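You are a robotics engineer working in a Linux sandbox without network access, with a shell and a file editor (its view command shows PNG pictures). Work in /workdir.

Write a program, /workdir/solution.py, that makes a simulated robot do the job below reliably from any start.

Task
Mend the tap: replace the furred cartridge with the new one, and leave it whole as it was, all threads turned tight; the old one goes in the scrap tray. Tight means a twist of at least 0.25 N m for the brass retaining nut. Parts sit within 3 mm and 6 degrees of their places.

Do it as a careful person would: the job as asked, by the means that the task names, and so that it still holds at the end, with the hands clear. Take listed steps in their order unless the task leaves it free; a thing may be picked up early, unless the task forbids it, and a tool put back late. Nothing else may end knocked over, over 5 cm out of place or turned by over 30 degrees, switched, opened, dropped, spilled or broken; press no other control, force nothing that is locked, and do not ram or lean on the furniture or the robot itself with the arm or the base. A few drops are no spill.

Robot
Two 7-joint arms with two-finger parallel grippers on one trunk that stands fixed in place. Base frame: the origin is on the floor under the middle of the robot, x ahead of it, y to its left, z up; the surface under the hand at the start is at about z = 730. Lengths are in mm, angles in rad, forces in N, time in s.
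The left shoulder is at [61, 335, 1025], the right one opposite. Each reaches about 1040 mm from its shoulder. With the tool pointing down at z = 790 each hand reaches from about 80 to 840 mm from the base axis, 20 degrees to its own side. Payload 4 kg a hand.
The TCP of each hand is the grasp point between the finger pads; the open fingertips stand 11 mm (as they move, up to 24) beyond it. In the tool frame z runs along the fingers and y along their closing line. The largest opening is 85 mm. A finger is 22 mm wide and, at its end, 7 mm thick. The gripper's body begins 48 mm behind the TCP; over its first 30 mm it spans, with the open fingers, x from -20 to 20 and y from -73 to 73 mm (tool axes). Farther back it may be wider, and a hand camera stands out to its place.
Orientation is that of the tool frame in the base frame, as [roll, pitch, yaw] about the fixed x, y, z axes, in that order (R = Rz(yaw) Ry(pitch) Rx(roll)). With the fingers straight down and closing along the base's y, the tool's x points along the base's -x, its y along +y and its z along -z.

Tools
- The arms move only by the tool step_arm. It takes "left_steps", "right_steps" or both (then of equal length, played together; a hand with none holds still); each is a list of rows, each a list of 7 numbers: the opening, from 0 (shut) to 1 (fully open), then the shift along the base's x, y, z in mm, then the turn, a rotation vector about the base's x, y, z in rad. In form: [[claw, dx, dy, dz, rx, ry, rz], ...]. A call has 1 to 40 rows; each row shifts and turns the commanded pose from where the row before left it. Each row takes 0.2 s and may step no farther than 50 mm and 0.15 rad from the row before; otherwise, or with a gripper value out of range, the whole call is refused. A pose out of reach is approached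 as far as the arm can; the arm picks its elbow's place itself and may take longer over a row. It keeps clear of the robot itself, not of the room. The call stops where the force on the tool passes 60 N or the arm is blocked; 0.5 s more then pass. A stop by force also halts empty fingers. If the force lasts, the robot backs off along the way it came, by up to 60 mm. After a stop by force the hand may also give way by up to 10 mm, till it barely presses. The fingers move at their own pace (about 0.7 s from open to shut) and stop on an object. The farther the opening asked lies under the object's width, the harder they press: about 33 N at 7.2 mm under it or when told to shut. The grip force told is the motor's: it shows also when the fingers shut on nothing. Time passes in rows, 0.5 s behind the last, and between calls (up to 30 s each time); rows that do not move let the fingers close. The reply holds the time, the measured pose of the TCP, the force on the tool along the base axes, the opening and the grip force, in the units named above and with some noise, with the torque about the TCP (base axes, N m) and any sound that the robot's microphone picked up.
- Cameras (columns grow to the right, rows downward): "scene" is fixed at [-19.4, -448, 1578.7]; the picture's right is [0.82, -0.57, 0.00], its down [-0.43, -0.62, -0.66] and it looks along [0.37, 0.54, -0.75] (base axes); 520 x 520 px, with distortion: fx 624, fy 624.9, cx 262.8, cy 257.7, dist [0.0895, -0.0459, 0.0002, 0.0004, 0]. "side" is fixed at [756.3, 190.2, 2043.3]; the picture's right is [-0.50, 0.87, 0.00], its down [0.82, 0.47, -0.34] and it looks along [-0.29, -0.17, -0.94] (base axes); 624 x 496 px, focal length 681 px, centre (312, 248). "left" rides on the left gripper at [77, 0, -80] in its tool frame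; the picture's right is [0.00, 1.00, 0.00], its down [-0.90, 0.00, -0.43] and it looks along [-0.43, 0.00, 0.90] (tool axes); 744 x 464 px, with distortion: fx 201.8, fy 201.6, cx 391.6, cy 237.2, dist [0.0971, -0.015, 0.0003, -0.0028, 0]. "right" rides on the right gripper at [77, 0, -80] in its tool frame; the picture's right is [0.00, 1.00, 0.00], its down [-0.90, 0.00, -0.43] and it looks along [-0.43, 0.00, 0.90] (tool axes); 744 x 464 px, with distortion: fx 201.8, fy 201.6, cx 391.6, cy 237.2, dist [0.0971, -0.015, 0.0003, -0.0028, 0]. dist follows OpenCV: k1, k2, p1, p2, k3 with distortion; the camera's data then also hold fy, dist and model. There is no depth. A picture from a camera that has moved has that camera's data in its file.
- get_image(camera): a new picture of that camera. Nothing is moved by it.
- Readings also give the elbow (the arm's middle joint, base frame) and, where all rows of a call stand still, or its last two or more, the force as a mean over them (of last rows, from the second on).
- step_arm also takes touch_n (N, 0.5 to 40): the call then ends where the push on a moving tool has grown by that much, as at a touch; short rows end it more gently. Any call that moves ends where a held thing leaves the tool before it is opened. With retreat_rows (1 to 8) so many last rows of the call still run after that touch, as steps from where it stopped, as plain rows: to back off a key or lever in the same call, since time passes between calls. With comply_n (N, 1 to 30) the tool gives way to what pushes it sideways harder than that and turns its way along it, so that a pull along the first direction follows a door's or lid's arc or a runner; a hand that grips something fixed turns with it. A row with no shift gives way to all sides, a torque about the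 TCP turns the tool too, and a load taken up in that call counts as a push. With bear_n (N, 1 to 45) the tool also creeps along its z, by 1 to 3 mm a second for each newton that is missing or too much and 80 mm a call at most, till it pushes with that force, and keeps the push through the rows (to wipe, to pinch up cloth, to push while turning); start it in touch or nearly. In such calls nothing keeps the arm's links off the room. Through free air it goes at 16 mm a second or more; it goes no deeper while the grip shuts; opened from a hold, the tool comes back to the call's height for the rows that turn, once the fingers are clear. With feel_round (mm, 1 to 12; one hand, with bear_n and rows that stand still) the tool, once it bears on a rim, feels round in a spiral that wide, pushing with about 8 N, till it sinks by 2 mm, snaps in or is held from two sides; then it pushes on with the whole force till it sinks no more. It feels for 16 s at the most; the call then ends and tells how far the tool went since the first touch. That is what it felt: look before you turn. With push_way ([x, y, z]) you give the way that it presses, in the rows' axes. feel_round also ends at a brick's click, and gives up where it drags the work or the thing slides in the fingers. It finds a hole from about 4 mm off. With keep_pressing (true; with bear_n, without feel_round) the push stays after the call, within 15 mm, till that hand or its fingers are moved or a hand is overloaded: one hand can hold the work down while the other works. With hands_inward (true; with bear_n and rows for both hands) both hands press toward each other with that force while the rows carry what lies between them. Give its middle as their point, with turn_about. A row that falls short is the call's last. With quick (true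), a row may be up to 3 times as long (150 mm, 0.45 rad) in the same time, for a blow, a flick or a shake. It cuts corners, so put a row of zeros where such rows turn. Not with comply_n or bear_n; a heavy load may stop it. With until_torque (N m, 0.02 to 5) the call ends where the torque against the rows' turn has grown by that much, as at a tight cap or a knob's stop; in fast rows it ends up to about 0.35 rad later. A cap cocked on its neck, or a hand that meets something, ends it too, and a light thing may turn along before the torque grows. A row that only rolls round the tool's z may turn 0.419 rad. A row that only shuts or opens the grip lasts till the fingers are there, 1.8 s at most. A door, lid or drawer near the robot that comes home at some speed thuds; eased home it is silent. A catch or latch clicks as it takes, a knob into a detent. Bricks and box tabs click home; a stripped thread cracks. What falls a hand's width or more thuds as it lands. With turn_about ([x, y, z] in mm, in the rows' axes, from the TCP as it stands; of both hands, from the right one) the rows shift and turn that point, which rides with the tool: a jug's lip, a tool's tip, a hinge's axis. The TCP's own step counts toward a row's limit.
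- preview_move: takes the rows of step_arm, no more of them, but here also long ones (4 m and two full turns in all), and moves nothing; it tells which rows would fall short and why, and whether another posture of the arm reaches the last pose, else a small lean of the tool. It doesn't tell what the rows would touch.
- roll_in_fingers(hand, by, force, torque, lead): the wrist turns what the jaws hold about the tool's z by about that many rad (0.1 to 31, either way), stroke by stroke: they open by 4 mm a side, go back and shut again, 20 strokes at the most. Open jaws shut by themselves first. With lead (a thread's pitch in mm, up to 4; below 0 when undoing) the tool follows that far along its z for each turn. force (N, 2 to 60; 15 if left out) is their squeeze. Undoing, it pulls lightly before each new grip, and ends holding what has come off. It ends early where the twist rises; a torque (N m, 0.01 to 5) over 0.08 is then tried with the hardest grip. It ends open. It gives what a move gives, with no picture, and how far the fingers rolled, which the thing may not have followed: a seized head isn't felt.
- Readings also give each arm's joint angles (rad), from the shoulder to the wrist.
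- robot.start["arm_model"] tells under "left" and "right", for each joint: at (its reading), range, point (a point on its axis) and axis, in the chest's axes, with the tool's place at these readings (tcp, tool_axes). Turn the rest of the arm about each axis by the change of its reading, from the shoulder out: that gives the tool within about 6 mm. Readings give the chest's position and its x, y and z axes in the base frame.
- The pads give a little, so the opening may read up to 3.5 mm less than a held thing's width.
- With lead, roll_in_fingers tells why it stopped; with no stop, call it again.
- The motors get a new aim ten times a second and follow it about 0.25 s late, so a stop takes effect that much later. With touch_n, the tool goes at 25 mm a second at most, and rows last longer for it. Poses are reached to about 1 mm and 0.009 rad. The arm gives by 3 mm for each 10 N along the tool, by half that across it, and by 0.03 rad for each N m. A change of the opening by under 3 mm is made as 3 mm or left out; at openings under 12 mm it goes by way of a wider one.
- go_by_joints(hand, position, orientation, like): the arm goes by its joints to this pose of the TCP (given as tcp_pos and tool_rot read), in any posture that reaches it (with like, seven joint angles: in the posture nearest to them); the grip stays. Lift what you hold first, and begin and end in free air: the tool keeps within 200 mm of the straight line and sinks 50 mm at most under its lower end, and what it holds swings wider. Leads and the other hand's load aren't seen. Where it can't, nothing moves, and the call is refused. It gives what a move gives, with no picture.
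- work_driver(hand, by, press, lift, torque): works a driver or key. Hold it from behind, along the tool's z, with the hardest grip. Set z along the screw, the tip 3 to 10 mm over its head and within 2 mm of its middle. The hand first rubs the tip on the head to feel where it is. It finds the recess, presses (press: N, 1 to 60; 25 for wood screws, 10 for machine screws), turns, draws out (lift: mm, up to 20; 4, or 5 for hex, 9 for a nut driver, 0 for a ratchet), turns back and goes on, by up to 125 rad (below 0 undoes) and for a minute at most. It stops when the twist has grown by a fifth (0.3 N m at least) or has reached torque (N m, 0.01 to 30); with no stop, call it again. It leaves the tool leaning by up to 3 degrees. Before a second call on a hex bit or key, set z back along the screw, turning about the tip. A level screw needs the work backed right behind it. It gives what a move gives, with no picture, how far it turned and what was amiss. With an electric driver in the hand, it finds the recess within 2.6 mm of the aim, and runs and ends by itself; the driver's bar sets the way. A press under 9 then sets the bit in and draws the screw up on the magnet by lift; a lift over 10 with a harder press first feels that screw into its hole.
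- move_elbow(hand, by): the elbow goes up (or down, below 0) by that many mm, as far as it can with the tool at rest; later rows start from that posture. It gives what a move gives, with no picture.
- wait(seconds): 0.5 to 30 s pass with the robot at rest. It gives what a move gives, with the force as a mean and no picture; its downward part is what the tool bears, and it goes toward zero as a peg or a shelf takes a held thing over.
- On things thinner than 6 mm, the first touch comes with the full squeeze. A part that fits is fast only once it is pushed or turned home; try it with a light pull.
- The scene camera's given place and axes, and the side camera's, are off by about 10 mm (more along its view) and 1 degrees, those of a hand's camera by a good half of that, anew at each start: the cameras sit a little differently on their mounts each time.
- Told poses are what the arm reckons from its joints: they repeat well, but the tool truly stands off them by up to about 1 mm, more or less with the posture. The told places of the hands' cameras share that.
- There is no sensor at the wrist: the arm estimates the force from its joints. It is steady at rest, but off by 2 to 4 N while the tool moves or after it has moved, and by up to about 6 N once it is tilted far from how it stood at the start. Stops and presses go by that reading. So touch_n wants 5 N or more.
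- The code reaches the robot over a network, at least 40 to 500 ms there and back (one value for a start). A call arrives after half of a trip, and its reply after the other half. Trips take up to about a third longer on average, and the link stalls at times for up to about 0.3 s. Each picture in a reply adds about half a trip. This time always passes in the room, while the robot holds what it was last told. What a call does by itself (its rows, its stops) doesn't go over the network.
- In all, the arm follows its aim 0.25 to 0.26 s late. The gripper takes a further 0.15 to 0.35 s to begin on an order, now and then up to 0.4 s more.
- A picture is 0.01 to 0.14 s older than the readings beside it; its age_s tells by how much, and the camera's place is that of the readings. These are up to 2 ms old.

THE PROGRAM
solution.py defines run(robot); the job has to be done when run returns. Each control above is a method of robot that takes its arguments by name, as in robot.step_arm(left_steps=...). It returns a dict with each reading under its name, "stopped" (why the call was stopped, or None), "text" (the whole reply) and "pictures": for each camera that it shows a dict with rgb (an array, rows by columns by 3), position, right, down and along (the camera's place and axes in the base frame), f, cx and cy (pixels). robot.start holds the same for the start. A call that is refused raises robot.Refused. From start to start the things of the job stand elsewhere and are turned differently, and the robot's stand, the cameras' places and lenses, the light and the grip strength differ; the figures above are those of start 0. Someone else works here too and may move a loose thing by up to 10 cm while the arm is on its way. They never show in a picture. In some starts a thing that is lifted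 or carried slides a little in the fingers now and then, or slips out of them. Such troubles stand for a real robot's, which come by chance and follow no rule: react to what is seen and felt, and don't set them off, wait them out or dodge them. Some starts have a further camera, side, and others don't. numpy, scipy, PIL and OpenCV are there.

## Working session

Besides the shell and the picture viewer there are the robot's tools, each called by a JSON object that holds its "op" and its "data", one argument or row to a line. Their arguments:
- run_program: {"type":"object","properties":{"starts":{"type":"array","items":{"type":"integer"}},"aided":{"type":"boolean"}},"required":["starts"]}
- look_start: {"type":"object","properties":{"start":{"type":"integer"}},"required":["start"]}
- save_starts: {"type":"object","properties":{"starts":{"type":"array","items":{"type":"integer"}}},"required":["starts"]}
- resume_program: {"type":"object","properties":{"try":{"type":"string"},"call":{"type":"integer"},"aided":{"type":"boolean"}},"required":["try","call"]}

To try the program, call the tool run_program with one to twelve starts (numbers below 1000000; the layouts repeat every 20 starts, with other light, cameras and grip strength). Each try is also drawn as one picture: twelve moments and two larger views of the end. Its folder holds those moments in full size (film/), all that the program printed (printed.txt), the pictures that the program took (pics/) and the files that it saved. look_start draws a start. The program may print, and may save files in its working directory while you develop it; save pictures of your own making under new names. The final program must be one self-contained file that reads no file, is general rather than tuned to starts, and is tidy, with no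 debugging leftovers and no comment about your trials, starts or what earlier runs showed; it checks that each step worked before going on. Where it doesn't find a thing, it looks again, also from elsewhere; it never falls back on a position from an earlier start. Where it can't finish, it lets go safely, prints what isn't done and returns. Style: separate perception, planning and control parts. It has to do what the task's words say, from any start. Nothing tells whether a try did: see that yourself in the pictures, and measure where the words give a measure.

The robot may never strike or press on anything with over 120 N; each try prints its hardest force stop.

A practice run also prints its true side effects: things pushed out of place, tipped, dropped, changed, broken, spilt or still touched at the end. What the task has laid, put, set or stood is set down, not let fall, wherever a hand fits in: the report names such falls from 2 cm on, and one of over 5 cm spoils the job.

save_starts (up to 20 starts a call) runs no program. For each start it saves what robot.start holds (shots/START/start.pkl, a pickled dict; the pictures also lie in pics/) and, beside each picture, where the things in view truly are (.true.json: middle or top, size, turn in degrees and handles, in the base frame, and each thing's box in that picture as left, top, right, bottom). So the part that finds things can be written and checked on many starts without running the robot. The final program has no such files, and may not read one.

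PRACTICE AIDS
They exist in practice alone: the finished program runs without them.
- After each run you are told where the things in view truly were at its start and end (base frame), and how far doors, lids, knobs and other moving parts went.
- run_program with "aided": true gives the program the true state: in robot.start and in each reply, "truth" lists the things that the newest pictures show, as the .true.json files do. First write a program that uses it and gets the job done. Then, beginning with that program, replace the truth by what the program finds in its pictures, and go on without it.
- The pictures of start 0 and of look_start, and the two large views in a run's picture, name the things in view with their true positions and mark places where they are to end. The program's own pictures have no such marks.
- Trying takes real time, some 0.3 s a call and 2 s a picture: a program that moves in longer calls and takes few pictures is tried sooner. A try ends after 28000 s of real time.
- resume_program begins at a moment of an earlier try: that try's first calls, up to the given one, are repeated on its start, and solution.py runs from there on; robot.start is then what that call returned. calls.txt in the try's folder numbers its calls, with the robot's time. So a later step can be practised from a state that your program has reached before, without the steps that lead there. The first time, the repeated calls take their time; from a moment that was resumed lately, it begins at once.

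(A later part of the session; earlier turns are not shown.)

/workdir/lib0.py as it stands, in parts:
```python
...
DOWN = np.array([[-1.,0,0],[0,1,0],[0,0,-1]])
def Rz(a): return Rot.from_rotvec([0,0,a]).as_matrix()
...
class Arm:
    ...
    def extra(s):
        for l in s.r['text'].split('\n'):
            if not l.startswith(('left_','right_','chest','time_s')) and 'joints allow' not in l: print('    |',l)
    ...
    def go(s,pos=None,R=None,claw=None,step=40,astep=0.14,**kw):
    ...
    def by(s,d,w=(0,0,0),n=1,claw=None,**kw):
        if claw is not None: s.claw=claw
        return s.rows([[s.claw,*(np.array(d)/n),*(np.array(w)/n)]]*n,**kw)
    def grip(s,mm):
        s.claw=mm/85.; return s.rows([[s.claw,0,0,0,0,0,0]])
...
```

```bash
cd /workdir && cat > solution.py <<'EOF'
import sys; sys.path.insert(0,'/workdir')
from lib0 import *
def one(r,*keys):
    s=''
    for key in keys:
      for t in r.get('truth') or []:
        if key in t['name']: s+=' %s %s %s %s %s'%(key,t['centre'],t['yaw'],t['tilt'],t['foot_top_z'])
    print('    ',s)
def b(A,tag=''):
    r=A.r; print(tag,'%.0f'%r['time_s'],r['right_tcp_pos'],r['right_tool_rot'][2],'F',r['right_ft_force'],'Tz',r['right_wrist_torque'][2],r['right_opening'],(r['stopped'] or '')[:70],r.get('heard',''))
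def run(robot):
    L=Arm(robot,'left'); A=Arm(robot,'right'); A.claw=0
    ax=np.array([430.,-23.6])
    A.by([0,0,6]); A.go([*ax,876],Rz(1.5)@DOWN); A.go([*ax,876]); b(A)
    A.by([0,0,-24],n=8,touch_n=8); b(A,'down'); one(A.r,'nut','body')
    for s in range(5):
        A.by([0,0,-1]); b(A,'press')
        for k in range(3):
            A.by([0,0,-0.4],[0,0,-1.8],n=6,until_torque=0.45); b(A,'turn'); one(A.r,'nut','body')
            if A.r['stopped']: break
        if A.r['stopped']: break
        A.grip(62); A.by([0,0,1],[0,0,5.4],n=14); A.grip(0)
    for k in range(4):
        A.by([0,0,0],[0,0,-0.06],n=2); b(A,'more'); one(A.r,'nut','body')
EOF
```

```text
(no output)
```

{"op": "resume_program", "data": {
  "try": "011_start0",
  "call": 194,
  "aided": true
}}

```text
start 0: the program ran to its end; ended at 443 s after 32 calls; force stops 0; side effects: mt nut is still touched; picture: runs/012_start0/film.png
truly, at the start (base frame, mm): new cartridge middle [309.0, 232.0, 747.0], turned 56.0 degrees; chrome dome cover middle [431.0, -20.0, 845.0], turned -90.0 degrees; chrome tap lever middle [400.0, -20.0, 881.0], turned -90.0 degrees; scrap tray top [407.0, -274.0, 734.0], turned -119.0 degrees; scrap tray middle [407.0, -274.0, 744.0], turned -119.0 degrees; mixer tap body middle [415.0, -20.0, 783.0], turned -90.0 degrees; spares board middle [427.0, 207.0, 734.0], turned -126.0 degrees; mixer tap leaflet middle [694.0, 91.0, 863.0], turned -95.0 degrees
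truly, at the end (base frame, mm): new cartridge middle [309.0, 232.0, 747.0], turned 56.0 degrees; black pressure ring middle [430.0, -24.0, 843.0], turned -85.0 degrees; red limiter ring middle [241.0, -340.0, 734.0], turned -90.0 degrees; brass retaining nut middle [430.0, -24.0, 838.0], turned 108.0 degrees; chrome dome cover middle [193.0, -329.0, 752.0], turned -70.0 degrees; chrome tap lever middle [269.0, -139.0, 743.0], turned -90.0 degrees; furred cartridge middle [430.0, -24.0, 841.0], turned -90.0 degrees; scrap tray top [407.0, -275.0, 734.0], turned -119.0 degrees; mixer tap body middle [414.0, -24.0, 783.0], turned -90.0 degrees; spares board middle [427.0, 207.0, 734.0], turned -126.0 degrees; scrap tray middle [407.0, -275.0, 744.0], turned -119.0 degrees; mixer tap leaflet middle [694.0, 91.0, 863.0], turned -95.0 degrees
[430.0, -24.0, 842.0] 171.0 0 [829.0, 854.0] body [414.0, -24.0, 783.0] -90.0 0 [730.0, 835.0]
press 405 [429.5, -23.6, 855.6] -1.642 F [1.8, -0.9, 2.7] Tz -0.01 49.5  
turn 407 [430.3, -24.0, 854.7] 2.833 F [-0.3, -0.7, 2.0] Tz -0.03 49.5  
      nut [430.0, -24.0, 841.0] 67.0 0 [829.0, 854.0] body [414.0, -24.0, 783.0] -90.0 0 [730.0, 835.0]
turn 409 [429.4, -24.0, 854.2] 1.035 F [-5.1, -1.6, 1.9] Tz -0.1 49.5  
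      nut [430.0, -24.0, 841.0] -37.0 0 [828.0, 853.0] body [414.0, -24.0, 783.0] -90.0 0 [730.0, 835.0]
turn 412 [429.2, -23.1, 854.0] -0.763 F [-7.6, -2.9, 1.4] Tz 0.11 49.5  
      nut [430.0, -24.0, 840.0] -140.0 0 [828.0, 853.0] body [414.0, -24.0, 783.0] -90.0 0 [730.0, 835.0]
press 420 [429.4, -23.5, 854.6] -1.64 F [1.2, -0.5, 3.1] Tz -0.02 49.9  
turn 422 [430.2, -24.2, 853.5] 2.831 F [0.0, -0.1, 4.0] Tz 0.04 49.9  
      nut [430.0, -24.0, 840.0] 116.0 0 [827.0, 852.0] body [414.0, -24.0, 783.0] -90.0 0 [730.0, 835.0]
turn 424 [429.4, -23.9, 852.9] 1.034 F [-4.3, -1.9, 2.0] Tz 0.04 49.9  
      nut [430.0, -24.0, 839.0] 13.0 0 [827.0, 852.0] body [414.0, -24.0, 783.0] -90.0 0 [730.0, 835.0]
turn 426 [429.4, -23.0, 852.4] -0.765 F [-4.7, -1.9, 2.2] Tz 0.11 49.9  
      nut [430.0, -24.0, 839.0] -90.0 0 [827.0, 852.0] body [414.0, -24.0, 783.0] -90.0 0 [730.0, 835.0]
press 435 [429.6, -23.3, 852.7] -1.641 F [0.1, 0.8, 1.1] Tz -0.13 49.9  
turn 437 [430.2, -24.1, 851.8] 2.826 F [1.6, -1.1, 3.4] Tz 0.13 49.5  
      nut [430.0, -24.0, 839.0] 166.0 0 [826.0, 851.0] body [414.0, -24.0, 783.0] -90.0 0 [730.0, 835.0]
turn 439 [430.0, -22.6, 851.5] 1.256 F [1.4, 0.7, 0.6] Tz -0.13 49.1 stopped in row 6 (right hand): the torque grew by the amount asked; th 
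      nut [430.0, -24.0, 838.0] 108.0 0 [826.0, 851.0] body [414.0, -24.0, 783.0] -90.0 0 [730.0, 835.0]
more 440 [430.3, -22.1, 851.5] 1.223 F [1.7, 0.7, 0.8] Tz 0.64 49.5  
      nut [430.0, -24.0, 838.0] 108.0 0 [826.0, 851.0] body [414.0, -24.0, 783.0] -90.0 0 [730.0, 835.0]
more 441 [430.5, -22.0, 851.7] 1.152 F [1.8, 1.3, 0.6] Tz 0.36 49.9  
      nut [430.0, -24.0, 838.0] 108.0 0 [826.0, 851.0] body [414.0, -24.0, 783.0] -90.0 0 [730.0, 835.0]
more 442 [430.3, -22.5, 851.7] 1.096 F [2.0, 0.7, 0.9] Tz 0.33 49.9  
      nut [430.0, -24.0, 838.0] 108.0 0 [826.0, 851.0] body [414.0, -24.0, 783.0] -90.0 0 [730.0, 835.0]
more 443 [430.0, -23.1, 851.7] 1.028 F [0.2, 1.9, 0.3] Tz 0.03 49.9  
      nut [430.0, -24.0, 838.0] 108.0 0 [826.0, 851.0] body [414.0, -24.0, 783.0] -90.0 0 [730.0, 835.0]
```

```bash
cd /workdir; tail -2 runs/012_start0/calls.txt; cut -c1-150 runs/012_start0/printed.txt | head -24
```

```text
225 441.8 s step_arm
226 442.7 s step_arm
 386 [429.9, -23.8, 876.5] -1.639 F [0.7, 2.0, -0.1] Tz 0.02 49.1  
down 388 [429.4, -24.1, 857.0] -1.639 F [-1.2, 1.5, 0.5] Tz -0.12 49.1 stopped in row 8 (right hand): the force on the tool changed by as muc 
      nut [430.0, -24.0, 843.0] 120.0 0 [830.0, 855.0] body [414.0, -24.0, 783.0] -90.0 0 [730.0, 835.0]
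press 389 [429.4, -24.1, 857.0] -1.639 F [-2.9, -0.9, 3.0] Tz -0.16 49.1  
turn 391 [429.6, -24.0, 856.6] 2.834 F [-0.8, -2.3, 3.6] Tz -0.12 49.1  
      nut [430.0, -24.0, 842.0] 17.0 0 [830.0, 855.0] body [414.0, -24.0, 783.0] -90.0 0 [730.0, 835.0]
turn 395 [429.8, -23.8, 856.2] 1.038 F [0.3, 0.2, 2.9] Tz 0.01 49.1  
      nut [430.0, -24.0, 842.0] -86.0 0 [830.0, 855.0] body [414.0, -24.0, 783.0] -90.0 0 [730.0, 835.0]
turn 397 [430.0, -23.4, 855.8] -0.764 F [-1.4, 0.3, 3.9] Tz 0.1 49.1  
      nut [430.0, -24.0, 842.0] 171.0 0 [829.0, 854.0] body [414.0, -24.0, 783.0] -90.0 0 [730.0, 835.0]
press 405 [429.5, -23.6, 855.6] -1.642 F [1.8, -0.9, 2.7] Tz -0.01 49.5  
turn 407 [430.3, -24.0, 854.7] 2.833 F [-0.3, -0.7, 2.0] Tz -0.03 49.5  
      nut [430.0, -24.0, 841.0] 67.0 0 [829.0, 854.0] body [414.0, -24.0, 783.0] -90.0 0 [730.0, 835.0]
turn 409 [429.4, -24.0, 854.2] 1.035 F [-5.1, -1.6, 1.9] Tz -0.1 49.5  
      nut [430.0, -24.0, 841.0] -37.0 0 [828.0, 853.0] body [414.0, -24.0, 783.0] -90.0 0 [730.0, 835.0]
turn 412 [429.2, -23.1, 854.0] -0.763 F [-7.6, -2.9, 1.4] Tz 0.11 49.5  
      nut [430.0, -24.0, 840.0] -140.0 0 [828.0, 853.0] body [414.0, -24.0, 783.0] -90.0 0 [730.0, 835.0]
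press 420 [429.4, -23.5, 854.6] -1.64 F [1.2, -0.5, 3.1] Tz -0.02 49.9  
turn 422 [430.2, -24.2, 853.5] 2.831 F [0.0, -0.1, 4.0] Tz 0.04 49.9  
      nut [430.0, -24.0, 840.0] 116.0 0 [827.0, 852.0] body [414.0, -24.0, 783.0] -90.0 0 [730.0, 835.0]
turn 424 [429.4, -23.9, 852.9] 1.034 F [-4.3, -1.9, 2.0] Tz 0.04 49.9  
      nut [430.0, -24.0, 839.0] 13.0 0 [827.0, 852.0] body [414.0, -24.0, 783.0] -90.0 0 [730.0, 835.0]
turn 426 [429.4, -23.0, 852.4] -0.765 F [-4.7, -1.9, 2.2] Tz 0.11 49.9  
      nut [430.0, -24.0, 839.0] -90.0 0 [827.0, 852.0] body [414.0, -24.0, 783.0] -90.0 0 [730.0, 835.0]
```

```bash
cd /workdir && cat > solution.py <<'EOF'
import sys; sys.path.insert(0,'/workdir')
from lib0 import *
def one(r,*keys):
    s=''
    for key in keys:
      for t in r.get('truth') or []:
        if key in t['name']: s+=' %s %s %s'%(key,t['centre'],t['yaw'])
    return s
def b(A,tag=''):
    r=A.r; print(tag,'%.0f'%r['time_s'],r['right_tcp_pos'],r['right_tool_rot'][2],'Tz',r['right_wrist_torque'][2],r['right_opening'],(r['stopped'] or '')[:90],r.get('heard',''),one(r,'nut','body'))
def run(robot):
    L=Arm(robot,'left'); A=Arm(robot,'right'); A.claw=0
    ax=np.array([430.,-23.6])
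    A.grip(62); A.go([*ax,852.5]); A.grip(0); b(A)
    for k in range(12):
        A.by([0,0,0],[0,0,0.008],n=1); b(A,'undo')
    A.by([0,0,0],[0,0,0.3],n=3); b(A,'undo')
    A.grip(62)
    A.r=robot.roll_in_fingers(hand='right',by=3,force=30,torque=0.4,lead=1.5); b(A,'roll'); A.extra()
    A.claw=62/85; A.go([*ax,852.5]); A.grip(0); b(A)
    for k in range(12):
        A.by([0,0,0],[0,0,0.008],n=1); b(A,'undo')
EOF
```

```text
(no output)
```

{"op": "resume_program", "data": {
  "try": "012_start0",
  "call": 226,
  "aided": true
}}

```text
start 0: the program ran to its end; ended at 483 s after 32 calls; force stops 0; side effects: mt nut is still touched; picture: runs/013_start0/film.png
truly, at the start (base frame, mm): new cartridge middle [309.0, 232.0, 747.0], turned 56.0 degrees; chrome dome cover middle [431.0, -20.0, 845.0], turned -90.0 degrees; chrome tap lever middle [400.0, -20.0, 881.0], turned -90.0 degrees; scrap tray top [407.0, -274.0, 734.0], turned -119.0 degrees; scrap tray middle [407.0, -274.0, 744.0], turned -119.0 degrees; mixer tap body middle [415.0, -20.0, 783.0], turned -90.0 degrees; spares board middle [427.0, 207.0, 734.0], turned -126.0 degrees; mixer tap leaflet middle [694.0, 91.0, 863.0], turned -95.0 degrees
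truly, at the end (base frame, mm): new cartridge middle [309.0, 232.0, 747.0], turned 56.0 degrees; black pressure ring middle [430.0, -24.0, 843.0], turned -85.0 degrees; red limiter ring middle [241.0, -340.0, 734.0], turned -90.0 degrees; brass retaining nut middle [430.0, -24.0, 838.0], turned 107.0 degrees; chrome dome cover middle [193.0, -329.0, 752.0], turned -70.0 degrees; chrome tap lever middle [269.0, -139.0, 743.0], turned -90.0 degrees; furred cartridge middle [430.0, -24.0, 841.0], turned -89.0 degrees; scrap tray top [407.0, -275.0, 734.0], turned -119.0 degrees; mixer tap body middle [414.0, -24.0, 783.0], turned -90.0 degrees; spares board middle [427.0, 207.0, 734.0], turned -126.0 degrees; scrap tray middle [407.0, -275.0, 744.0], turned -119.0 degrees; mixer tap leaflet middle [694.0, 91.0, 863.0], turned -95.0 degrees
68 Tz -0.7 49.9    nut [430.0, -24.0, 838.0] 108.0 body [414.0, -24.0, 783.0] -90.0
undo 453 [429.7, -23.2, 852.1] 1.077 Tz -0.69 49.9    nut [430.0, -24.0, 838.0] 109.0 body [414.0, -24.0, 783.0] -90.0
undo 454 [429.7, -23.2, 852.0] 1.086 Tz -0.65 49.9    nut [430.0, -24.0, 838.0] 109.0 body [414.0, -24.0, 783.0] -90.0
undo 454 [429.7, -23.2, 852.0] 1.094 Tz -0.7 49.9    nut [430.0, -24.0, 838.0] 109.0 body [414.0, -24.0, 783.0] -90.0
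undo 455 [429.7, -23.1, 852.0] 1.102 Tz -0.59 49.9    nut [430.0, -24.0, 838.0] 109.0 body [414.0, -24.0, 783.0] -90.0
undo 456 [429.7, -22.7, 852.0] 1.393 Tz -0.79 49.5    nut [430.0, -24.0, 838.0] 109.0 body [414.0, -24.0, 783.0] -90.0
roll 471 [429.5, -22.9, 852.2] 1.293 Tz 0.02 74.5 the twist at the wrist rose to the torque asked for   nut [430.0, -24.0, 838.0] 107.0 body [414.0, -24.0, 783.0] -90.0
    | fingers rolled: 0.017
    | strokes: 2
    | stopped: the twist at the wrist rose to the torque asked for
 473 [429.7, -23.3, 852.2] 1.292 Tz 0.01 49.1    nut [430.0, -24.0, 838.0] 107.0 body [414.0, -24.0, 783.0] -90.0
undo 474 [429.7, -23.3, 852.1] 1.292 Tz -0.22 49.1    nut [430.0, -24.0, 838.0] 107.0 body [414.0, -24.0, 783.0] -90.0
undo 475 [429.7, -23.3, 852.1] 1.293 Tz -0.36 49.1    nut [430.0, -24.0, 838.0] 107.0 body [414.0, -24.0, 783.0] -90.0
undo 476 [429.7, -23.4, 852.1] 1.297 Tz -0.56 49.1    nut [430.0, -24.0, 838.0] 107.0 body [414.0, -24.0, 783.0] -90.0
undo 476 [429.6, -23.4, 852.0] 1.302 Tz -0.89 49.1    nut [430.0, -24.0, 838.0] 107.0 body [414.0, -24.0, 783.0] -90.0
undo 477 [429.6, -23.4, 852.0] 1.309 Tz -0.69 49.1    nut [430.0, -24.0, 838.0] 107.0 body [414.0, -24.0, 783.0] -90.0
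undo 478 [429.6, -23.5, 852.0] 1.316 Tz -0.57 49.1    nut [430.0, -24.0, 838.0] 107.0 body [414.0, -24.0, 783.0] -90.0
undo 479 [429.7, -23.9, 852.0] 1.325 Tz -0.64 49.5    nut [430.0, -24.0, 838.0] 107.0 body [414.0, -24.0, 783.0] -90.0
undo 479 [429.7, -23.8, 851.9] 1.334 Tz -0.63 49.5    nut [430.0, -24.0, 838.0] 107.0 body [414.0, -24.0, 783.0] -90.0
undo 481 [429.7, -23.7, 852.0] 1.346 Tz -0.56 49.5    nut [430.0, -24.0, 838.0] 107.0 body [414.0, -24.0, 783.0] -90.0
undo 482 [429.7, -23.7, 852.1] 1.349 Tz -0.54 49.5    nut [430.0, -24.0, 838.0] 107.0 body [414.0, -24.0, 783.0] -90.0
undo 482 [429.7, -23.6, 852.2] 1.358 Tz -0.6 49.5    nut [430.0, -24.0, 838.0] 107.0 body [414.0, -24.0, 783.0] -90.0
undo 483 [429.7, -23.5, 852.3] 1.367 Tz -0.55 49.5    nut [430.0, -24.0, 838.0] 107.0 body [414.0, -24.0, 783.0] -90.0
```

```bash
cd /workdir && cat > solution.py <<'EOF'
import numpy as np, pickle
from scipy.spatial.transform import Rotation as Rot
DOWN = np.array([[-1.,0,0],[0,1,0],[0,0,-1]])
def Rz(a): return Rot.from_rotvec([0,0,a]).as_matrix()
def Ry(a): return Rot.from_rotvec([0,a,0]).as_matrix()
def Rx(a): return Rot.from_rotvec([a,0,0]).as_matrix()
LOG=[]; T={}
def note(r,tag):
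    for t in r.get('truth') or []:
        if 'centre' in t: T[t['name']]=t
    LOG.append((tag,{k:v for k,v in r.items() if k not in('text',)}))
    if r.get('heard'): print('      heard',r['heard'],tag)
class Arm:
    def __init__(s, robot, hand):
        s.robot=robot; s.hand=hand; s.r=robot.start; s.claw=1.; s.cp=s.pos; s.yaw=0.; s.cR=s.R; s.tag=''
    @property
    def pos(s): return np.array(s.r[s.hand+'_tcp_pos'],float)
    @property
    def R(s): return Rot.from_euler('xyz',s.r[s.hand+'_tool_rot']).as_matrix()
    @property
    def op(s): return s.r[s.hand+'_opening']
    def b(s,tag=''):
        r=s.r;h=s.hand
        print(tag,'t=%.0f'%r['time_s'],r[h+'_tcp_pos'],'F',r[h+'_ft_force'],'Tz',r[h+'_wrist_torque'][2],'op',r[h+'_opening'],r[h+'_grasp_force'],(r['stopped'] or '')[:100])
    def by(s,d,w=(0,0,0),n=1,**kw):
        d=np.array(d,float); w=np.array(w,float)
        s.r=s.robot.step_arm(**{s.hand+'_steps':[[float(v) for v in (s.claw,*(d/n),*(w/n))]]*n},**kw); note(s.r,s.tag)
        if 'out of reach' in s.r['text']: print('   REACH',[l for l in s.r['text'].split('\n') if 'reach' in l]); s.cp=s.pos; s.cR=s.R; return
        f=1.
        if s.r['stopped']:
            f=np.clip((s.pos-s.cp)@d/(d@d),0,1) if np.linalg.norm(w)<0.01 else np.clip(Rot.from_matrix(s.R@s.cR.T).as_rotvec()@w/(w@w),0,1)
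            if 'as much as was asked' not in s.r['stopped']: s.b('   STOP')
        s.cp=s.cp+d*f; s.cR=Rot.from_rotvec(w*f).as_matrix()@s.cR
    def go(s,pos,R=None,step=40,**kw):
        d=np.array(pos,float)-s.cp
        w=np.zeros(3) if R is None else Rot.from_matrix(R@s.cR.T).as_rotvec()
        n=max(1,int(np.ceil(max(np.linalg.norm(d)/step,np.linalg.norm(w)/0.14))))
        s.by(d,w,n,**kw)
    def spin(s,a,dz=0,**kw): s.by([0,0,dz],[0,0,a],int(np.ceil(abs(a)/0.4)),**kw)
    def grip(s,mm): s.claw=min(1,mm/85.); s.by([0,0,0])
    def pic(s,tag,cam=None):
        r=s.robot.get_image(camera=cam or s.hand); r=dict(r); r['reading']={k:v for k,v in s.r.items() if k!='pictures'}; note(r,'pic '+tag)
def c(name): return np.array(T[name]['centre'],float)
def show(name): t=T[name]; print('      ',name,t['centre'],t['yaw'],t['tilt'],' body',T['mixer tap body']['centre'],T['mixer tap body']['yaw'])
def axis():
    t=T['mixer tap body']; a=np.radians(t['yaw']+90); return np.array(t['centre'][:2])+16*np.array([np.cos(a),np.sin(a)])
# name: (seat foot, tcp above foot, width, open)
P={'chrome tap lever':(868,25.5,38,60),'chrome dome cover':(822,38,58,80),'red limiter ring':(851,25.5,31,52),'brass retaining nut':(826,27,50,70),'black pressure ring':(839,25,34,55),'furred cartridge':(802,65,22,50),'new cartridge':(802,65,22,50)}
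def hub(name):
    p=c(name)[:2]
    if 'lever' in name: a=np.radians(T[name]['yaw']+90); p=p+31.3*np.array([np.cos(a),np.sin(a)])
    return p
def spots(n):
    ax=axis(); out=[]
    obs=[(c('scrap tray')[:2],150),(c('spares board')[:2],130),(c('new cartridge')[:2],110),(ax,160),(ax-[70,0],130)]
    cand=[np.array([x,y]) for x in np.arange(ax[0]-230,ax[0]+60,10) for y in np.arange(-500,300,10)]
    cand=[p for p in cand if 330<np.hypot(p[0]-60,p[1]+335)<650 and p[0]>230]
    cand.sort(key=lambda p:np.linalg.norm(p-ax))
    for k in range(n):
        for p in cand:
            if all(np.linalg.norm(p-o)>r for o,r in obs): out.append(p); obs.append((p,85)); break
        if k==0: obs.append((p-[60,0],75))
    return out
def setdown(A,p,z,op,name):
    A.go([*p,A.cp[2]]); A.pic('carried '+name); A.go([*p,z+8]); A.by([0,0,-14],n=5,touch_n=6); A.b('  down'); A.grip(op); A.go([*p,z+50]); A.pic('parked '+name); show(name)
def fetch(A,name):
    foot,h,w,op=P[name]; A.tag='fetch '+name
    p=hub(name); A.claw=op/85
    A.go([*A.cp[:2],930]); A.go([*p,930],DOWN); A.go([*p,T[name]['foot_top_z'][0]+h+50]); A.pic('before '+name); show(name); p=hub(name); z=T[name]['foot_top_z'][0]+h
    if T[name]['tilt']>5: raise RuntimeError('not upright')
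    A.go([*p,z+50]); A.spin(-np.pi/2 if A.hand=='right' else np.pi/2); A.pic('before2 '+name); p=hub(name)
    if 'lever' not in name:
        A.go([*p,z],step=20); A.grip(0); A.grip(op); p[0]=A.pos[0]
    A.spin(np.pi/2 if A.hand=='right' else -np.pi/2); A.go([*p,z],step=20)
    A.grip(0); A.b('  got'); A.pic('gripped '+name); A.go([*p,885+h]); A.pic('lifted '+name); show(name)
def run(robot):
    try: job(robot)
    except Exception as e: print('FAILED',repr(e))
    pickle.dump(LOG,open('log.pkl','wb'))
def job(robot):
    note(robot.start,'start')
    L=Arm(robot,'left'); A=Arm(robot,'right')
    L.go([330,430,1080],DOWN); L.pic('rest')
    ax=axis()
    A.go([ax[0]-60,ax[1]-150,1080],DOWN); A.pic('survey')
    A.go([*ax,1000]); A.pic('cal')
    A.go([*ax,930]); A.pic('cal')
    for k in range(3): A.spin(-np.pi/2); A.pic('cal')
    A.spin(1.5*np.pi)
    A.go([ax[0]-40,ax[1]-60,930]); A.pic('cal')
    A.go([ax[0]+10,ax[1]-10,950],Ry(0.35)@DOWN); A.pic('cal')
    A.go([ax[0]-20,ax[1]-20,950],Rx(0.35)@DOWN); A.pic('cal')
    A.go([*ax,950],DOWN)
    order=list(P)[:6]; sp=spots(5); print(sp)
    for i,name in enumerate(order):
        foot,h,w,op=P[name]; A.tag='take '+name; print(name)
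        A.claw=op/85; A.go([*A.cp[:2],930]); A.go([*axis(),930],DOWN); A.pic('ontap '+name); ax=axis()
        A.go([*ax,foot+h],step=20)
        if 'nut' in name:
            j7=A.r['right_joint angles'][6]; A.spin(-2.6-j7)
            for k in range(4):
                A.grip(0)
                if k==0:
                    for q in range(4): A.spin(0.012); print('   tz',A.r['right_wrist_torque'][2],T[name]['yaw'])
                A.spin(5.2,1.24); A.b('  undo'); show(name)
                if k<3: A.grip(op); A.spin(-5.2)
            h=A.pos[2]-830.5
        else: A.grip(0); A.b('  grip')
        A.pic('gripped on tap '+name)
        if i<2:
            for k in range(14):
                A.by([0,0,1.2]); print('%.1f'%A.r['right_ft_force'][2],end=' ')
                if A.r.get('heard'): break
            print()
        A.go([*A.cp[:2],888+h],step=10); A.b('  up'); A.pic('lifted off '+name); show(name)
        A.go(A.cp,DOWN)
        if i<5: setdown(A,sp[i],730+h,op,name)
        else:
            A.go([*c('scrap tray')[:2],A.cp[2]]); A.pic('over tray'); setdown(A,c('scrap tray')[:2],734+h,op,name)
    name='new cartridge'
    A.go([*A.cp[:2],930]); A.go([330,-430,1080])
    fetch(L,name)
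    ax=axis()
    if np.hypot(ax[0]-60,ax[1]-335)>680: raise RuntimeError('far')
    L.go([*ax,950]); L.pic('over tap '+name); L.go([*axis(),906]); L.by([0,0,-45],n=15,touch_n=8); L.b('  in'); L.grip(55); L.by([0,0,63],n=3); L.pic('seated '+name); show(name); L.go([330,430,1080])
    for name in order[4::-1]:
        foot,h,w,op=P[name]; print(name)
        A.tag='centre '+name; A.go([*A.cp[:2],930]); A.go([*axis(),930],DOWN); A.pic('ontap before '+name); ax=axis()
        fetch(A,name); A.tag='put '+name
        A.go([*ax,A.cp[2]]); A.pic('over tap '+name)
        A.go([*ax,872+h],step=10); A.go([*(A.cp[:2]+ax-A.pos[:2]),865+h],step=10); A.b('  near'); A.pic('near '+name)
        d=foot+h-A.cp[2]-(8 if 'ring' not in name else 4)
        A.by([0,0,d],n=int(np.ceil(-d/3)),touch_n=7); A.b('  touch'); show(name)
        if 'nut' in name:
            A.grip(op); A.spin(2.6-A.r['right_joint angles'][6])
            for k in range(5):
                A.grip(0); A.by([0,0,-1])
                for q in range(2):
                    A.spin(-2.6,-0.6,until_torque=0.45)
                    if A.r['stopped']: break
                A.b('  turn'); show(name)
                if A.r['stopped']: break
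                A.grip(op); A.spin(5.2,1)
            for q in range(3): A.spin(-0.02); print('   tz',A.r['right_wrist_torque'][2],T[name]['yaw'])
        if 'chrome' in name:
            for k in range(12):
                A.by([0,0,-1.2]); print('%.1f@%.1f'%(A.r['right_ft_force'][2],A.pos[2]-h),end=' ')
                if A.r.get('heard') or A.r['right_ft_force'][2]>30: break
            print(); show(name)
        A.grip(op); A.go([*ax,930])
        if 'nut' in name: A.spin(2.2-A.r['right_joint angles'][6])
        A.go(A.cp,DOWN); A.pic('seated '+name); show(name)
    A.go([330,-430,1080])
EOF
```

```text
(no output)
```

{"op": "run_program", "data": {
  "starts": [7],
  "aided": true
}}

```text
start 7: the program ran to its end; ended at 626 s after 375 calls; force stops 0; side effects: none; picture: runs/014_start7/film.png
truly, at the start (base frame, mm): new cartridge middle [374.0, 402.0, 777.0], turned -66.0 degrees; chrome dome cover middle [481.0, 80.0, 845.0], turned -90.0 degrees; chrome tap lever middle [450.0, 80.0, 881.0], turned -90.0 degrees; scrap tray top [387.0, -233.0, 734.0], turned -97.0 degrees; spares board middle [406.0, 396.0, 734.0], turned -100.0 degrees; scrap tray middle [387.0, -233.0, 744.0], turned -97.0 degrees; mixer tap body middle [465.0, 80.0, 783.0], turned -90.0 degrees; mixer tap leaflet middle [781.0, 145.0, 863.0], turned -100.0 degrees
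truly, at the end (base frame, mm): new cartridge middle [480.0, 80.0, 841.0], turned -67.0 degrees; red limiter ring middle [479.0, 80.0, 855.0], turned -89.0 degrees; brass retaining nut middle [481.0, 80.0, 838.0], turned -33.0 degrees; chrome dome cover middle [480.0, 80.0, 846.0], turned -90.0 degrees; chrome tap lever middle [449.0, 80.0, 882.0], turned -90.0 degrees; furred cartridge middle [388.0, -233.0, 773.0], turned -90.0 degrees; scrap tray top [387.0, -233.0, 734.0], turned -97.0 degrees; spares board middle [406.0, 396.0, 734.0], turned -100.0 degrees; scrap tray middle [387.0, -233.0, 744.0], turned -97.0 degrees
5 -33.0
       brass retaining nut [481.0, 80.0, 838.0] -33.0 0  body [465.0, 80.0, 783.0] -91.0
red limiter ring
       red limiter ring [341.0, -29.0, 734.0] -90.0 0  body [465.0, 80.0, 783.0] -91.0
  got t=493 [344.7, -29.0, 756.5] F [-1.8, 1.1, 0.4] Tz 0.09 op 31.7 40.7 
       red limiter ring [342.0, -29.0, 890.0] -89.0 0  body [465.0, 80.0, 783.0] -91.0
  near t=501 [480.9, 80.0, 891.5] F [-1.0, 0.9, 1.1] Tz 0.17 op 31.7 41.1 
  touch t=504 [481.4, 80.0, 877.3] F [0.1, 2.5, 6.0] Tz 0.32 op 31.7 40.4 
       red limiter ring [479.0, 80.0, 855.0] -89.0 0  body [465.0, 80.0, 783.0] -91.0
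       red limiter ring [479.0, 80.0, 855.0] -89.0 0  body [465.0, 80.0, 783.0] -91.0
chrome dome cover
       chrome dome cover [380.0, 210.0, 752.0] -90.0 0  body [465.0, 80.0, 783.0] -91.0
  got t=534 [383.5, 210.2, 769.9] F [-1.1, 0.2, -1.5] Tz 0.09 op 58.0 39.8 
       chrome dome cover [382.0, 210.0, 907.0] -90.0 0  body [465.0, 80.0, 783.0] -91.0
  near t=542 [480.9, 80.2, 905.1] F [-1.7, 0.7, 0.3] Tz 0.14 op 58.0 40.2 
  touch t=547 [481.9, 79.8, 863.0] F [-0.6, 0.2, 1.6] Tz 0.08 op 58.0 40.4 stopped in row 17 (right hand): the force on the tool changed by as much as was asked; the commanded
       chrome dome cover [480.0, 80.0, 846.0] -90.0 0  body [465.0, 80.0, 783.0] -91.0
2.8@825.0 4.2@824.9 6.0@824.9 8.9@824.9 10.4@824.8 12.0@824.8 13.7@824.8 15.1@825.0 18.1@824.9 19.7@824.9 20.6@824.9 22.9@824.8 
       chrome dome cover [481.0, 81.0, 846.0] -90.0 0  body [465.0, 80.0, 783.0] -91.0
       chrome dome cover [480.0, 80.0, 846.0] -90.0 0  body [465.0, 80.0, 783.0] -91.0
chrome tap lever
       chrome tap lever [440.0, -80.0, 743.0] -90.0 0  body [465.0, 80.0, 783.0] -91.0
  got t=588 [473.5, -79.8, 755.8] F [-0.9, -0.3, 0.6] Tz 0.09 op 38.2 40.2 
       chrome tap lever [440.0, -80.0, 897.0] -90.0 0  body [465.0, 80.0, 783.0] -91.0
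  near t=598 [482.5, 79.9, 895.2] F [-2.4, 1.2, 6.3] Tz 0.22 op 38.2 40.2 
  touch t=600 [482.5, 79.8, 895.2] F [-0.6, 2.9, 1.2] Tz 0.17 op 38.2 40.3 stopped in row 2 (right hand): the force on the tool changed by as much as was asked; the commanded 
       chrome tap lever [449.0, 80.0, 882.0] -90.0 0  body [465.0, 80.0, 783.0] -91.0
2.4@869.7 3.8@869.7 5.3@869.7 8.3@869.6 9.8@869.6 11.3@869.6 12.8@869.6 13.9@869.6 15.7@869.6 17.9@869.5 19.8@869.5 21.2@869.5 
       chrome tap lever [449.0, 81.0, 882.0] -90.0 0  body [465.0, 80.0, 783.0] -91.0
       chrome tap lever [449.0, 80.0, 882.0] -90.0 0  body [465.0, 80.0, 783.0] -91.0
```

```bash
cd /workdir; cut -c1-170 runs/014_start7/printed.txt | head -75
```

```text
[array([471., -80.]), array([381., 210.]), array([341., -30.]), array([301., 150.]), array([281.,  60.])]
chrome tap lever
  grip t=41 [481.5, 80.0, 894.1] F [0.0, 2.2, -0.7] Tz 0.12 op 38.2 40.6 
-2.6 -5.5 -8.7 -14.0 -15.7 -17.6 -19.2 -20.4       heard pop take chrome tap lever
0.3 
  up t=54 [481.3, 80.1, 914.1] F [-0.5, 1.2, -0.1] Tz 0.04 op 38.2 40.8 
       chrome tap lever [450.0, 80.0, 901.0] -90.0 0  body [465.0, 80.0, 783.0] -90.0
  down t=62 [471.8, -79.6, 755.8] F [0.7, 0.2, 1.1] Tz 0.21 op 38.2 40.7 stopped in row 5 (right hand): the force on the tool changed by as much as was asked; the command
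       chrome tap lever [440.0, -80.0, 743.0] -90.0 0  body [465.0, 80.0, 783.0] -90.0
chrome dome cover
  grip t=77 [481.7, 79.8, 860.3] F [-0.5, -0.3, 1.3] Tz 0.2 op 58.0 40.8 
-0.5 -5.2 -8.8 -12.1 -14.2 -15.9       heard pop take chrome dome cover
0.1 
  up t=90 [481.7, 80.2, 925.3] F [-1.0, 0.6, -0.3] Tz 0.01 op 58.0 40.5 
       chrome dome cover [481.0, 80.0, 910.0] -90.0 0  body [465.0, 80.0, 783.0] -90.0
  down t=98 [381.7, 210.7, 768.1] F [-1.3, 0.9, 1.1] Tz 0.26 op 58.0 40.6 stopped in row 5 (right hand): the force on the tool changed by as much as was asked; the comman
       chrome dome cover [380.0, 210.0, 752.0] -90.0 0  body [465.0, 80.0, 783.0] -90.0
red limiter ring
  grip t=110 [481.3, 80.4, 876.9] F [-0.5, 0.5, 1.3] Tz 0.22 op 31.7 40.9 
  up t=112 [480.6, 80.3, 913.5] F [-1.1, 0.9, -1.3] Tz -0.02 op 31.7 40.9 
       red limiter ring [481.0, 80.0, 892.0] -90.0 0  body [465.0, 80.0, 783.0] -90.0
  down t=122 [341.8, -28.7, 756.0] F [-0.2, 0.9, 0.6] Tz 0.1 op 31.7 40.6 stopped in row 5 (right hand): the force on the tool changed by as much as was asked; the comman
       red limiter ring [341.0, -29.0, 734.0] -90.0 0  body [465.0, 80.0, 783.0] -90.0
brass retaining nut
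   tz -0.12 -90.0
   tz -0.19 -88.0
   tz -0.1 -88.0
   tz -0.09 -86.0
  undo t=149 [482.0, 80.7, 854.2] F [-0.9, 0.0, -0.7] Tz 0.09 op 49.3 39.5 
       brass retaining nut [481.0, 80.0, 840.0] -147.0 0  body [465.0, 80.0, 783.0] -90.0
  undo t=164 [481.8, 80.4, 855.6] F [-4.9, -0.9, -1.3] Tz 0.01 op 49.3 38.8 
       brass retaining nut [481.0, 80.0, 841.0] 148.0 0  body [465.0, 80.0, 783.0] -90.0
  undo t=179 [481.6, 80.4, 857.4] F [-2.6, 0.0, -1.0] Tz 0.17 op 50.0 40.2 
       brass retaining nut [481.0, 80.0, 842.0] 86.0 0  body [465.0, 80.0, 783.0] -90.0
  undo t=194 [481.9, 80.0, 858.7] F [-0.9, 0.5, -0.8] Tz 0.08 op 50.0 40.4 
       brass retaining nut [481.0, 80.0, 844.0] 24.0 0  body [465.0, 80.0, 783.0] -90.0
  up t=197 [481.7, 79.8, 916.9] F [0.6, 0.2, -1.2] Tz -0.03 op 50.0 40.1 
       brass retaining nut [481.0, 80.0, 902.0] 24.0 0  body [465.0, 80.0, 783.0] -90.0
  down t=206 [301.5, 150.1, 757.4] F [-0.3, 0.3, -0.1] Tz 0.15 op 50.0 40.3 stopped in row 5 (right hand): the force on the tool changed by as much as was asked; the comm
       brass retaining nut [301.0, 150.0, 742.0] -21.0 0  body [465.0, 80.0, 783.0] -90.0
black pressure ring
  grip t=220 [481.1, 80.3, 863.8] F [-0.4, 0.4, 0.0] Tz 0.17 op 34.9 40.3 
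  up t=222 [481.1, 80.7, 913.0] F [-0.8, 0.3, -0.4] Tz -0.05 op 34.9 40.3 
       black pressure ring [481.0, 81.0, 892.0] -90.0 0  body [465.0, 80.0, 783.0] -90.0
  down t=232 [282.7, 60.1, 754.8] F [-1.1, 0.4, 0.1] Tz 0.17 op 34.9 41.0 stopped in row 5 (right hand): the force on the tool changed by as much as was asked; the comman
       black pressure ring [283.0, 60.0, 734.0] -90.0 0  body [465.0, 80.0, 783.0] -90.0
furred cartridge
  grip t=245 [481.1, 80.2, 865.9] F [0.4, 1.2, 0.0] Tz 0.2 op 22.0 41.1 
  up t=248 [481.1, 80.3, 952.3] F [-1.2, 0.5, -1.0] Tz 0.08 op 22.0 40.6 
       furred cartridge [481.0, 80.0, 928.0] -90.0 0  body [465.0, 80.0, 783.0] -90.0
  down t=262 [388.2, -233.0, 797.7] F [-1.5, 0.6, 1.7] Tz 0.33 op 22.0 40.8 stopped in row 5 (right hand): the force on the tool changed by as much as was asked; the comm
       furred cartridge [388.0, -233.0, 773.0] -90.0 0  body [465.0, 80.0, 783.0] -90.0
       new cartridge [374.0, 402.0, 777.0] -66.0 0  body [465.0, 80.0, 783.0] -90.0
  got t=291 [373.2, 401.5, 803.3] F [4.3, -2.7, -0.5] Tz 0.09 op 22.0 40.5 
       new cartridge [374.0, 402.0, 924.0] -66.0 1  body [465.0, 80.0, 783.0] -90.0
  in t=305 [480.7, 79.3, 867.2] F [2.9, -1.4, -0.7] Tz 0.04 op 22.0 40.9 stopped in row 15 (left hand): the force on the tool changed by as much as was asked; the command
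       new cartridge [482.0, 80.0, 841.0] -66.0 0  body [465.0, 80.0, 783.0] -90.0
black pressure ring
       black pressure ring [283.0, 60.0, 734.0] -90.0 0  body [465.0, 80.0, 783.0] -90.0
  got t=341 [284.6, 60.3, 755.1] F [-2.3, 0.5, -0.1] Tz 0.05 op 34.9 41.3 
       black pressure ring [283.0, 60.0, 889.0] -90.0 0  body [465.0, 80.0, 783.0] -90.0
  near t=349 [480.3, 80.7, 889.2] F [-0.9, 1.4, 0.2] Tz 0.25 op 34.9 40.2 
  touch t=352 [481.3, 80.0, 882.5] F [-1.3, 1.7, -0.6] Tz 0.18 op 34.9 41.2 stopped in row 6 (right hand): the force on the tool changed by as much as was asked; the comm
       black pressure ring [479.0, 80.0, 862.0] -90.0 18  body [465.0, 80.0, 783.0] -90.0
       black pressure ring [481.0, 80.0, 843.0] -89.0 0  body [465.0, 80.0, 783.0] -90.0
brass retaining nut
       brass retaining nut [301.0, 150.0, 742.0] -21.0 0  body [465.0, 80.0, 783.0] -90.0
  got t=382 [303.4, 150.0, 757.5] F [-0.7, 1.0, 0.5] Tz 0.14 op 50.0 40.5 
       brass retaining nut [301.0, 150.0, 897.0] -21.0 0  body [465.0, 80.0, 783.0] -90.0
  near t=390 [480.4, 80.4, 891.8] F [-0.6, 0.4, -0.7] Tz 0.25 op 50.0 40.4 
  touch t=395 [482.6, 80.0, 857.8] F [1.8, 1.9, -0.2] Tz 0.19 op 50.0 40.4 stopped in row 15 (right hand): the force on the tool changed by as much as was asked; the comm
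       brass retaining nut [481.0, 80.0, 843.0] -21.0 0  body [465.0, 80.0, 783.0] -90.0
  turn t=408 [480.8, 79.6, 856.3] F [-1.0, -1.6, 1.8] Tz 0.18 op 49.7 40.5 
       brass retaining nut [481.0, 80.0, 842.0] 42.0 0  body [465.0, 80.0, 783.0] -90.0
  turn t=424 [481.1, 79.7, 855.5] F [-2.4, 1.0, 3.4] Tz 0.19 op 50.0 40.3 
```

```bash
cd /workdir && cp solution.py aided1.py && grep -E ' (547|548|556|557|558|559)\.' runs/014_start7/calls.txt; sed -n 76,86p runs/014_start7/printed.txt | cut -c1-170; python3 - <<'EOF'
s=open('aided1.py').read()
s=s[:s.index('def job(robot):')]+'''def job(robot):
    note(robot.start,'start')
    A=Arm(robot,'right'); A.claw=0
    ax=np.array([481,80.]); h=38
    for k in range(14):
        A.by([0,0,-2.5]); print('%.1f@%.1f'%(A.r['right_ft_force'][2],A.pos[2]-h),end=' ')
        if A.r.get('heard') or A.r['right_ft_force'][2]>48: break
    print(); A.b(); show('chrome dome cover')
    A.by([0,0,A.pos[2]-A.cp[2]],n=3); A.b()
    A.grip(80); A.go([*ax,930]); A.pic('x')
    name='chrome tap lever'; foot,h,w,op=P[name]
    fetch(A,name); A.go([*ax,A.cp[2]]); A.go([*ax,880+h],step=10); A.by([0,0,-18],n=6,touch_n=7); A.b('touch')
    A.by([0,0,0],n=15,bear_n=40); A.b('bear'); print(A.r['text'][-400:]); show(name)
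    A.by([0,0,0],n=3); A.b('after')
'''
open('solution.py','w').write(s)
EOF
```

```text
321 548.2 s step_arm
328 556.4 s step_arm
329 557.6 s step_arm
330 558.8 s step_arm
       brass retaining nut [481.0, 80.0, 840.0] 103.0 0  body [465.0, 80.0, 783.0] -90.0
  turn t=442 [481.1, 79.5, 854.3] F [1.7, -2.1, 1.0] Tz 0.11 op 49.7 39.9 
       brass retaining nut [481.0, 80.0, 839.0] 164.0 0  body [465.0, 80.0, 783.0] -90.0
   STOP t=457 [481.7, 79.9, 853.5] F [-0.3, 2.0, -0.1] Tz -0.59 op 49.3 40.5 stopped in row 3 (right hand): the torque grew by the amount asked; the commanded pose is now
  turn t=457 [481.7, 79.9, 853.5] F [-0.3, 2.0, -0.1] Tz -0.59 op 49.3 40.5 stopped in row 3 (right hand): the torque grew by the amount asked; the commanded pose is now 
       brass retaining nut [481.0, 80.0, 838.0] -34.0 0  body [465.0, 80.0, 783.0] -91.0
   tz -0.34 -33.0
   tz 0.65 -33.0
   tz 0.85 -33.0
       brass retaining nut [481.0, 80.0, 838.0] -33.0 0  body [465.0, 80.0, 783.0] -91.0
red limiter ring
```

{"op": "resume_program", "data": {
  "try": "014_start7",
  "call": 321,
  "aided": true
}}

```text
start 7: the program ran to its end; ended at 591 s after 28 calls; force stops 0; side effects: mt dome is still touched; mt lever is still touched; picture: runs/015_start7/film.png
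truly, at the start (base frame, mm): new cartridge middle [374.0, 402.0, 777.0], turned -66.0 degrees; chrome dome cover middle [481.0, 80.0, 845.0], turned -90.0 degrees; chrome tap lever middle [450.0, 80.0, 881.0], turned -90.0 degrees; scrap tray top [387.0, -233.0, 734.0], turned -97.0 degrees; spares board middle [406.0, 396.0, 734.0], turned -100.0 degrees; scrap tray middle [387.0, -233.0, 744.0], turned -97.0 degrees; mixer tap body middle [465.0, 80.0, 783.0], turned -90.0 degrees; mixer tap leaflet middle [781.0, 145.0, 863.0], turned -100.0 degrees
truly, at the end (base frame, mm): new cartridge middle [480.0, 80.0, 841.0], turned -67.0 degrees; chrome dome cover middle [481.0, 80.0, 845.0], turned -90.0 degrees; chrome tap lever middle [449.0, 81.0, 882.0], turned -91.0 degrees; furred cartridge middle [388.0, -233.0, 773.0], turned -90.0 degrees; scrap tray top [387.0, -233.0, 734.0], turned -97.0 degrees; mixer tap body middle [465.0, 80.0, 783.0], turned -91.0 degrees; mixer tap leaflet middle [781.0, 145.0, 863.0], turned -100.0 degrees; spares board middle [406.0, 396.0, 734.0], turned -100.0 degrees; scrap tray middle [387.0, -233.0, 744.0], turned -97.0 degrees
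7.0@825.0 10.6@824.9 14.4@824.9 18.0@824.9 21.2@824.9       heard snap 
24.2@823.8 
 t=555 [482.6, 80.1, 861.8] F [-2.6, -3.3, 24.2] Tz 0.22 op 58.0 40.5 
       chrome dome cover [481.0, 80.0, 845.0] -90.0 0  body [465.0, 80.0, 783.0] -91.0
 t=557 [482.6, 80.0, 861.8] F [1.2, 2.3, 2.9] Tz 0.19 op 58.0 39.6 
       chrome tap lever [440.0, -80.0, 743.0] -90.0 0  body [465.0, 80.0, 783.0] -91.0
  got t=576 [470.6, -80.2, 754.6] F [-1.7, 0.3, 0.3] Tz 0.19 op 38.2 40.5 
       chrome tap lever [439.0, -80.0, 898.0] -91.0 0  body [465.0, 80.0, 783.0] -91.0
touch t=585 [480.4, 80.2, 894.0] F [-1.8, 1.5, 2.1] Tz 0.26 op 38.2 40.6 stopped in row 6 (right hand): the force on the tool changed by as much as was asked; the commanded 
bear t=589 [481.5, 80.4, 887.8] F [-8.6, -6.7, 38.8] Tz 0.23 op 38.2 39.6 
n force: [-7.3, -5.36, 32.29]
right_wrist_torque: [-0.71, -0.14, 0.23]
right_opening: 38.2
right_grasp_force: 39.6
right_joint angles: [0.56, 0.836, -0.445, 1.18, 0.358, 1.192, 2.135]
right_elbow: [325.9, -169.8, 1308.9]
right joints allow a turn about the tool's z of: [5.934, -1.222]
chest position: [-0.7, -0.4, 1024.9]
chest axes: [[1.0, 0.0, 0.0008], [0.0, 1.0, 0.0003], [-0.0008, -0.0003, 1.0]]
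       chrome tap lever [449.0, 81.0, 882.0] -91.0 0  body [465.0, 80.0, 783.0] -91.0
after t=591 [481.5, 80.5, 887.8] F [-8.6, -6.6, 39.0] Tz 0.22 op 38.2 40.4
```

```bash
cd /workdir && cat > lg.py <<'EOF'
import pickle,numpy as np,cv2
def pics(run):
    L=pickle.load(open(f'/workdir/runs/{run}/log.pkl','rb'))
    out=[]
    for tag,r in L:
        if tag.startswith('pic '):
            cam=list(r['pictures'])[0]
            out.append(dict(tag=tag[4:],cam=cam,pic=r['pictures'][cam],reading=r.get('reading'),truth={t['name']:t for t in r.get('truth') or [] if 'centre' in t},r=r))
    return out
def sheet(ims,nc,path='/workdir/view/a.png',tags=None,sc=1):
    ims=[cv2.resize(np.ascontiguousarray(i),None,fx=sc,fy=sc,interpolation=cv2.INTER_CUBIC) for i in ims]
    if tags:
        for i,t in zip(ims,tags): cv2.putText(i,t,(3,13),0,0.45,(255,255,0),1)
    while len(ims)%nc: ims.append(ims[0]*0)
    cv2.imwrite(path,np.vstack([np.hstack(ims[i:i+nc]) for i in range(0,len(ims),nc)])[:,:,::-1])
EOF
python3 -c "
from lg import *
P=pics('014_start7')
print([(i,p['tag']) for i,p in enumerate(P)])
print([k for k in P[0]['r']])
sheet([p['pic']['rgb'] for p in P[:9]],3,tags=[p['tag'] for p in P[:9]],sc=0.85)
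"
```

```text
[(0, 'rest'), (1, 'survey'), (2, 'cal'), (3, 'cal'), (4, 'cal'), (5, 'cal'), (6, 'cal'), (7, 'cal'), (8, 'cal'), (9, 'cal'), (10, 'ontap chrome tap lever'), (11, 'gripped on tap chrome tap lever'), (12, 'lifted off chrome tap lever'), (13, 'carried chrome tap lever'), (14, 'parked chrome tap lever'), (15, 'ontap chrome dome cover'), (16, 'gripped on tap chrome dome cover'), (17, 'lifted off chrome dome cover'), (18, 'carried chrome dome cover'), (19, 'parked chrome dome cover'), (20, 'ontap red limiter ring'), (21, 'gripped on tap red limiter ring'), (22, 'lifted off red limiter ring'), (23, 'carried red limiter ring'), (24, 'parked red limiter ring'), (25, 'ontap brass retaining nut'), (26, 'gripped on tap brass retaining nut'), (27, 'lifted off brass retaining nut'), (28, 'carried brass retaining nut'), (29, 'parked brass retaining nut'), (30, 'ontap black pressure ring'), (31, 'gripped on tap black pressure ring'), (32, 'lifted off black pressure ring'), (33, 'carried black pressure ring'), (34, 'parked black pressure ring'), (35, 'ontap furred cartridge'), (36, 'gripped on tap furred cartridge'), (37, 'lifted off furred cartridge'), (38, 'over tray'), (39, 'carried furred cartridge'), (40, 'parked furred cartridge'), (41, 'before new cartridge'), (42, 'before2 new cartridge'), (43, 'gripped new cartridge'), (44, 'lifted new cartridge'), (45, 'over tap new cartridge'), (46, 'seated new cartridge'), (47, 'ontap before black pressure ring'), (48, 'before black pressure ring'), (49, 'before2 black pressure ring'), (50, 'gripped black pressure ring'), (51, 'lifted black pressure ring'), (52, 'over tap black pressure ring'), (53, 'near black pressure ring'), (54, 'seated black pressure ring'), (55, 'ontap before brass retaining nut'), (56, 'before brass retaining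 nut'), (57, 'before2 brass retaining nut'), (58, 'gripped brass retaining nut'), (59, 'lifted brass retaining nut'), (60, 'over tap brass retaining nut'), (61, 'near brass retaining nut'), (62, 'seated brass retaining nut'), (63, 'ontap before red limiter ring'), (64, 'before red limiter ring'), (65, 'before2 red limiter ring'), (66, 'gripped red limiter ring'), (67, 'lifted red limiter ring'), (68, 'over tap red limiter ring'), (69, 'near red limiter ring'), (70, 'seated red limiter ring'), (71, 'ontap before chrome dome cover'), (72, 'before chrome dome cover'), (73, 'before2 chrome dome cover'), (74, 'gripped chrome dome cover'), (75, 'lifted chrome dome cover'), (76, 'over tap chrome dome cover'), (77, 'near chrome dome cover'), (78, 'seated chrome dome cover'), (79, 'ontap before chrome tap lever'), (80, 'before chrome tap lever'), (81, 'before2 chrome tap lever'), (82, 'gripped chrome tap lever'), (83, 'lifted chrome tap lever'), (84, 'over tap chrome tap lever'), (85, 'near chrome tap lever'), (86, 'seated chrome tap lever')]
['stopped', 'taken', 'truth', 'pictures', 'reading']
```

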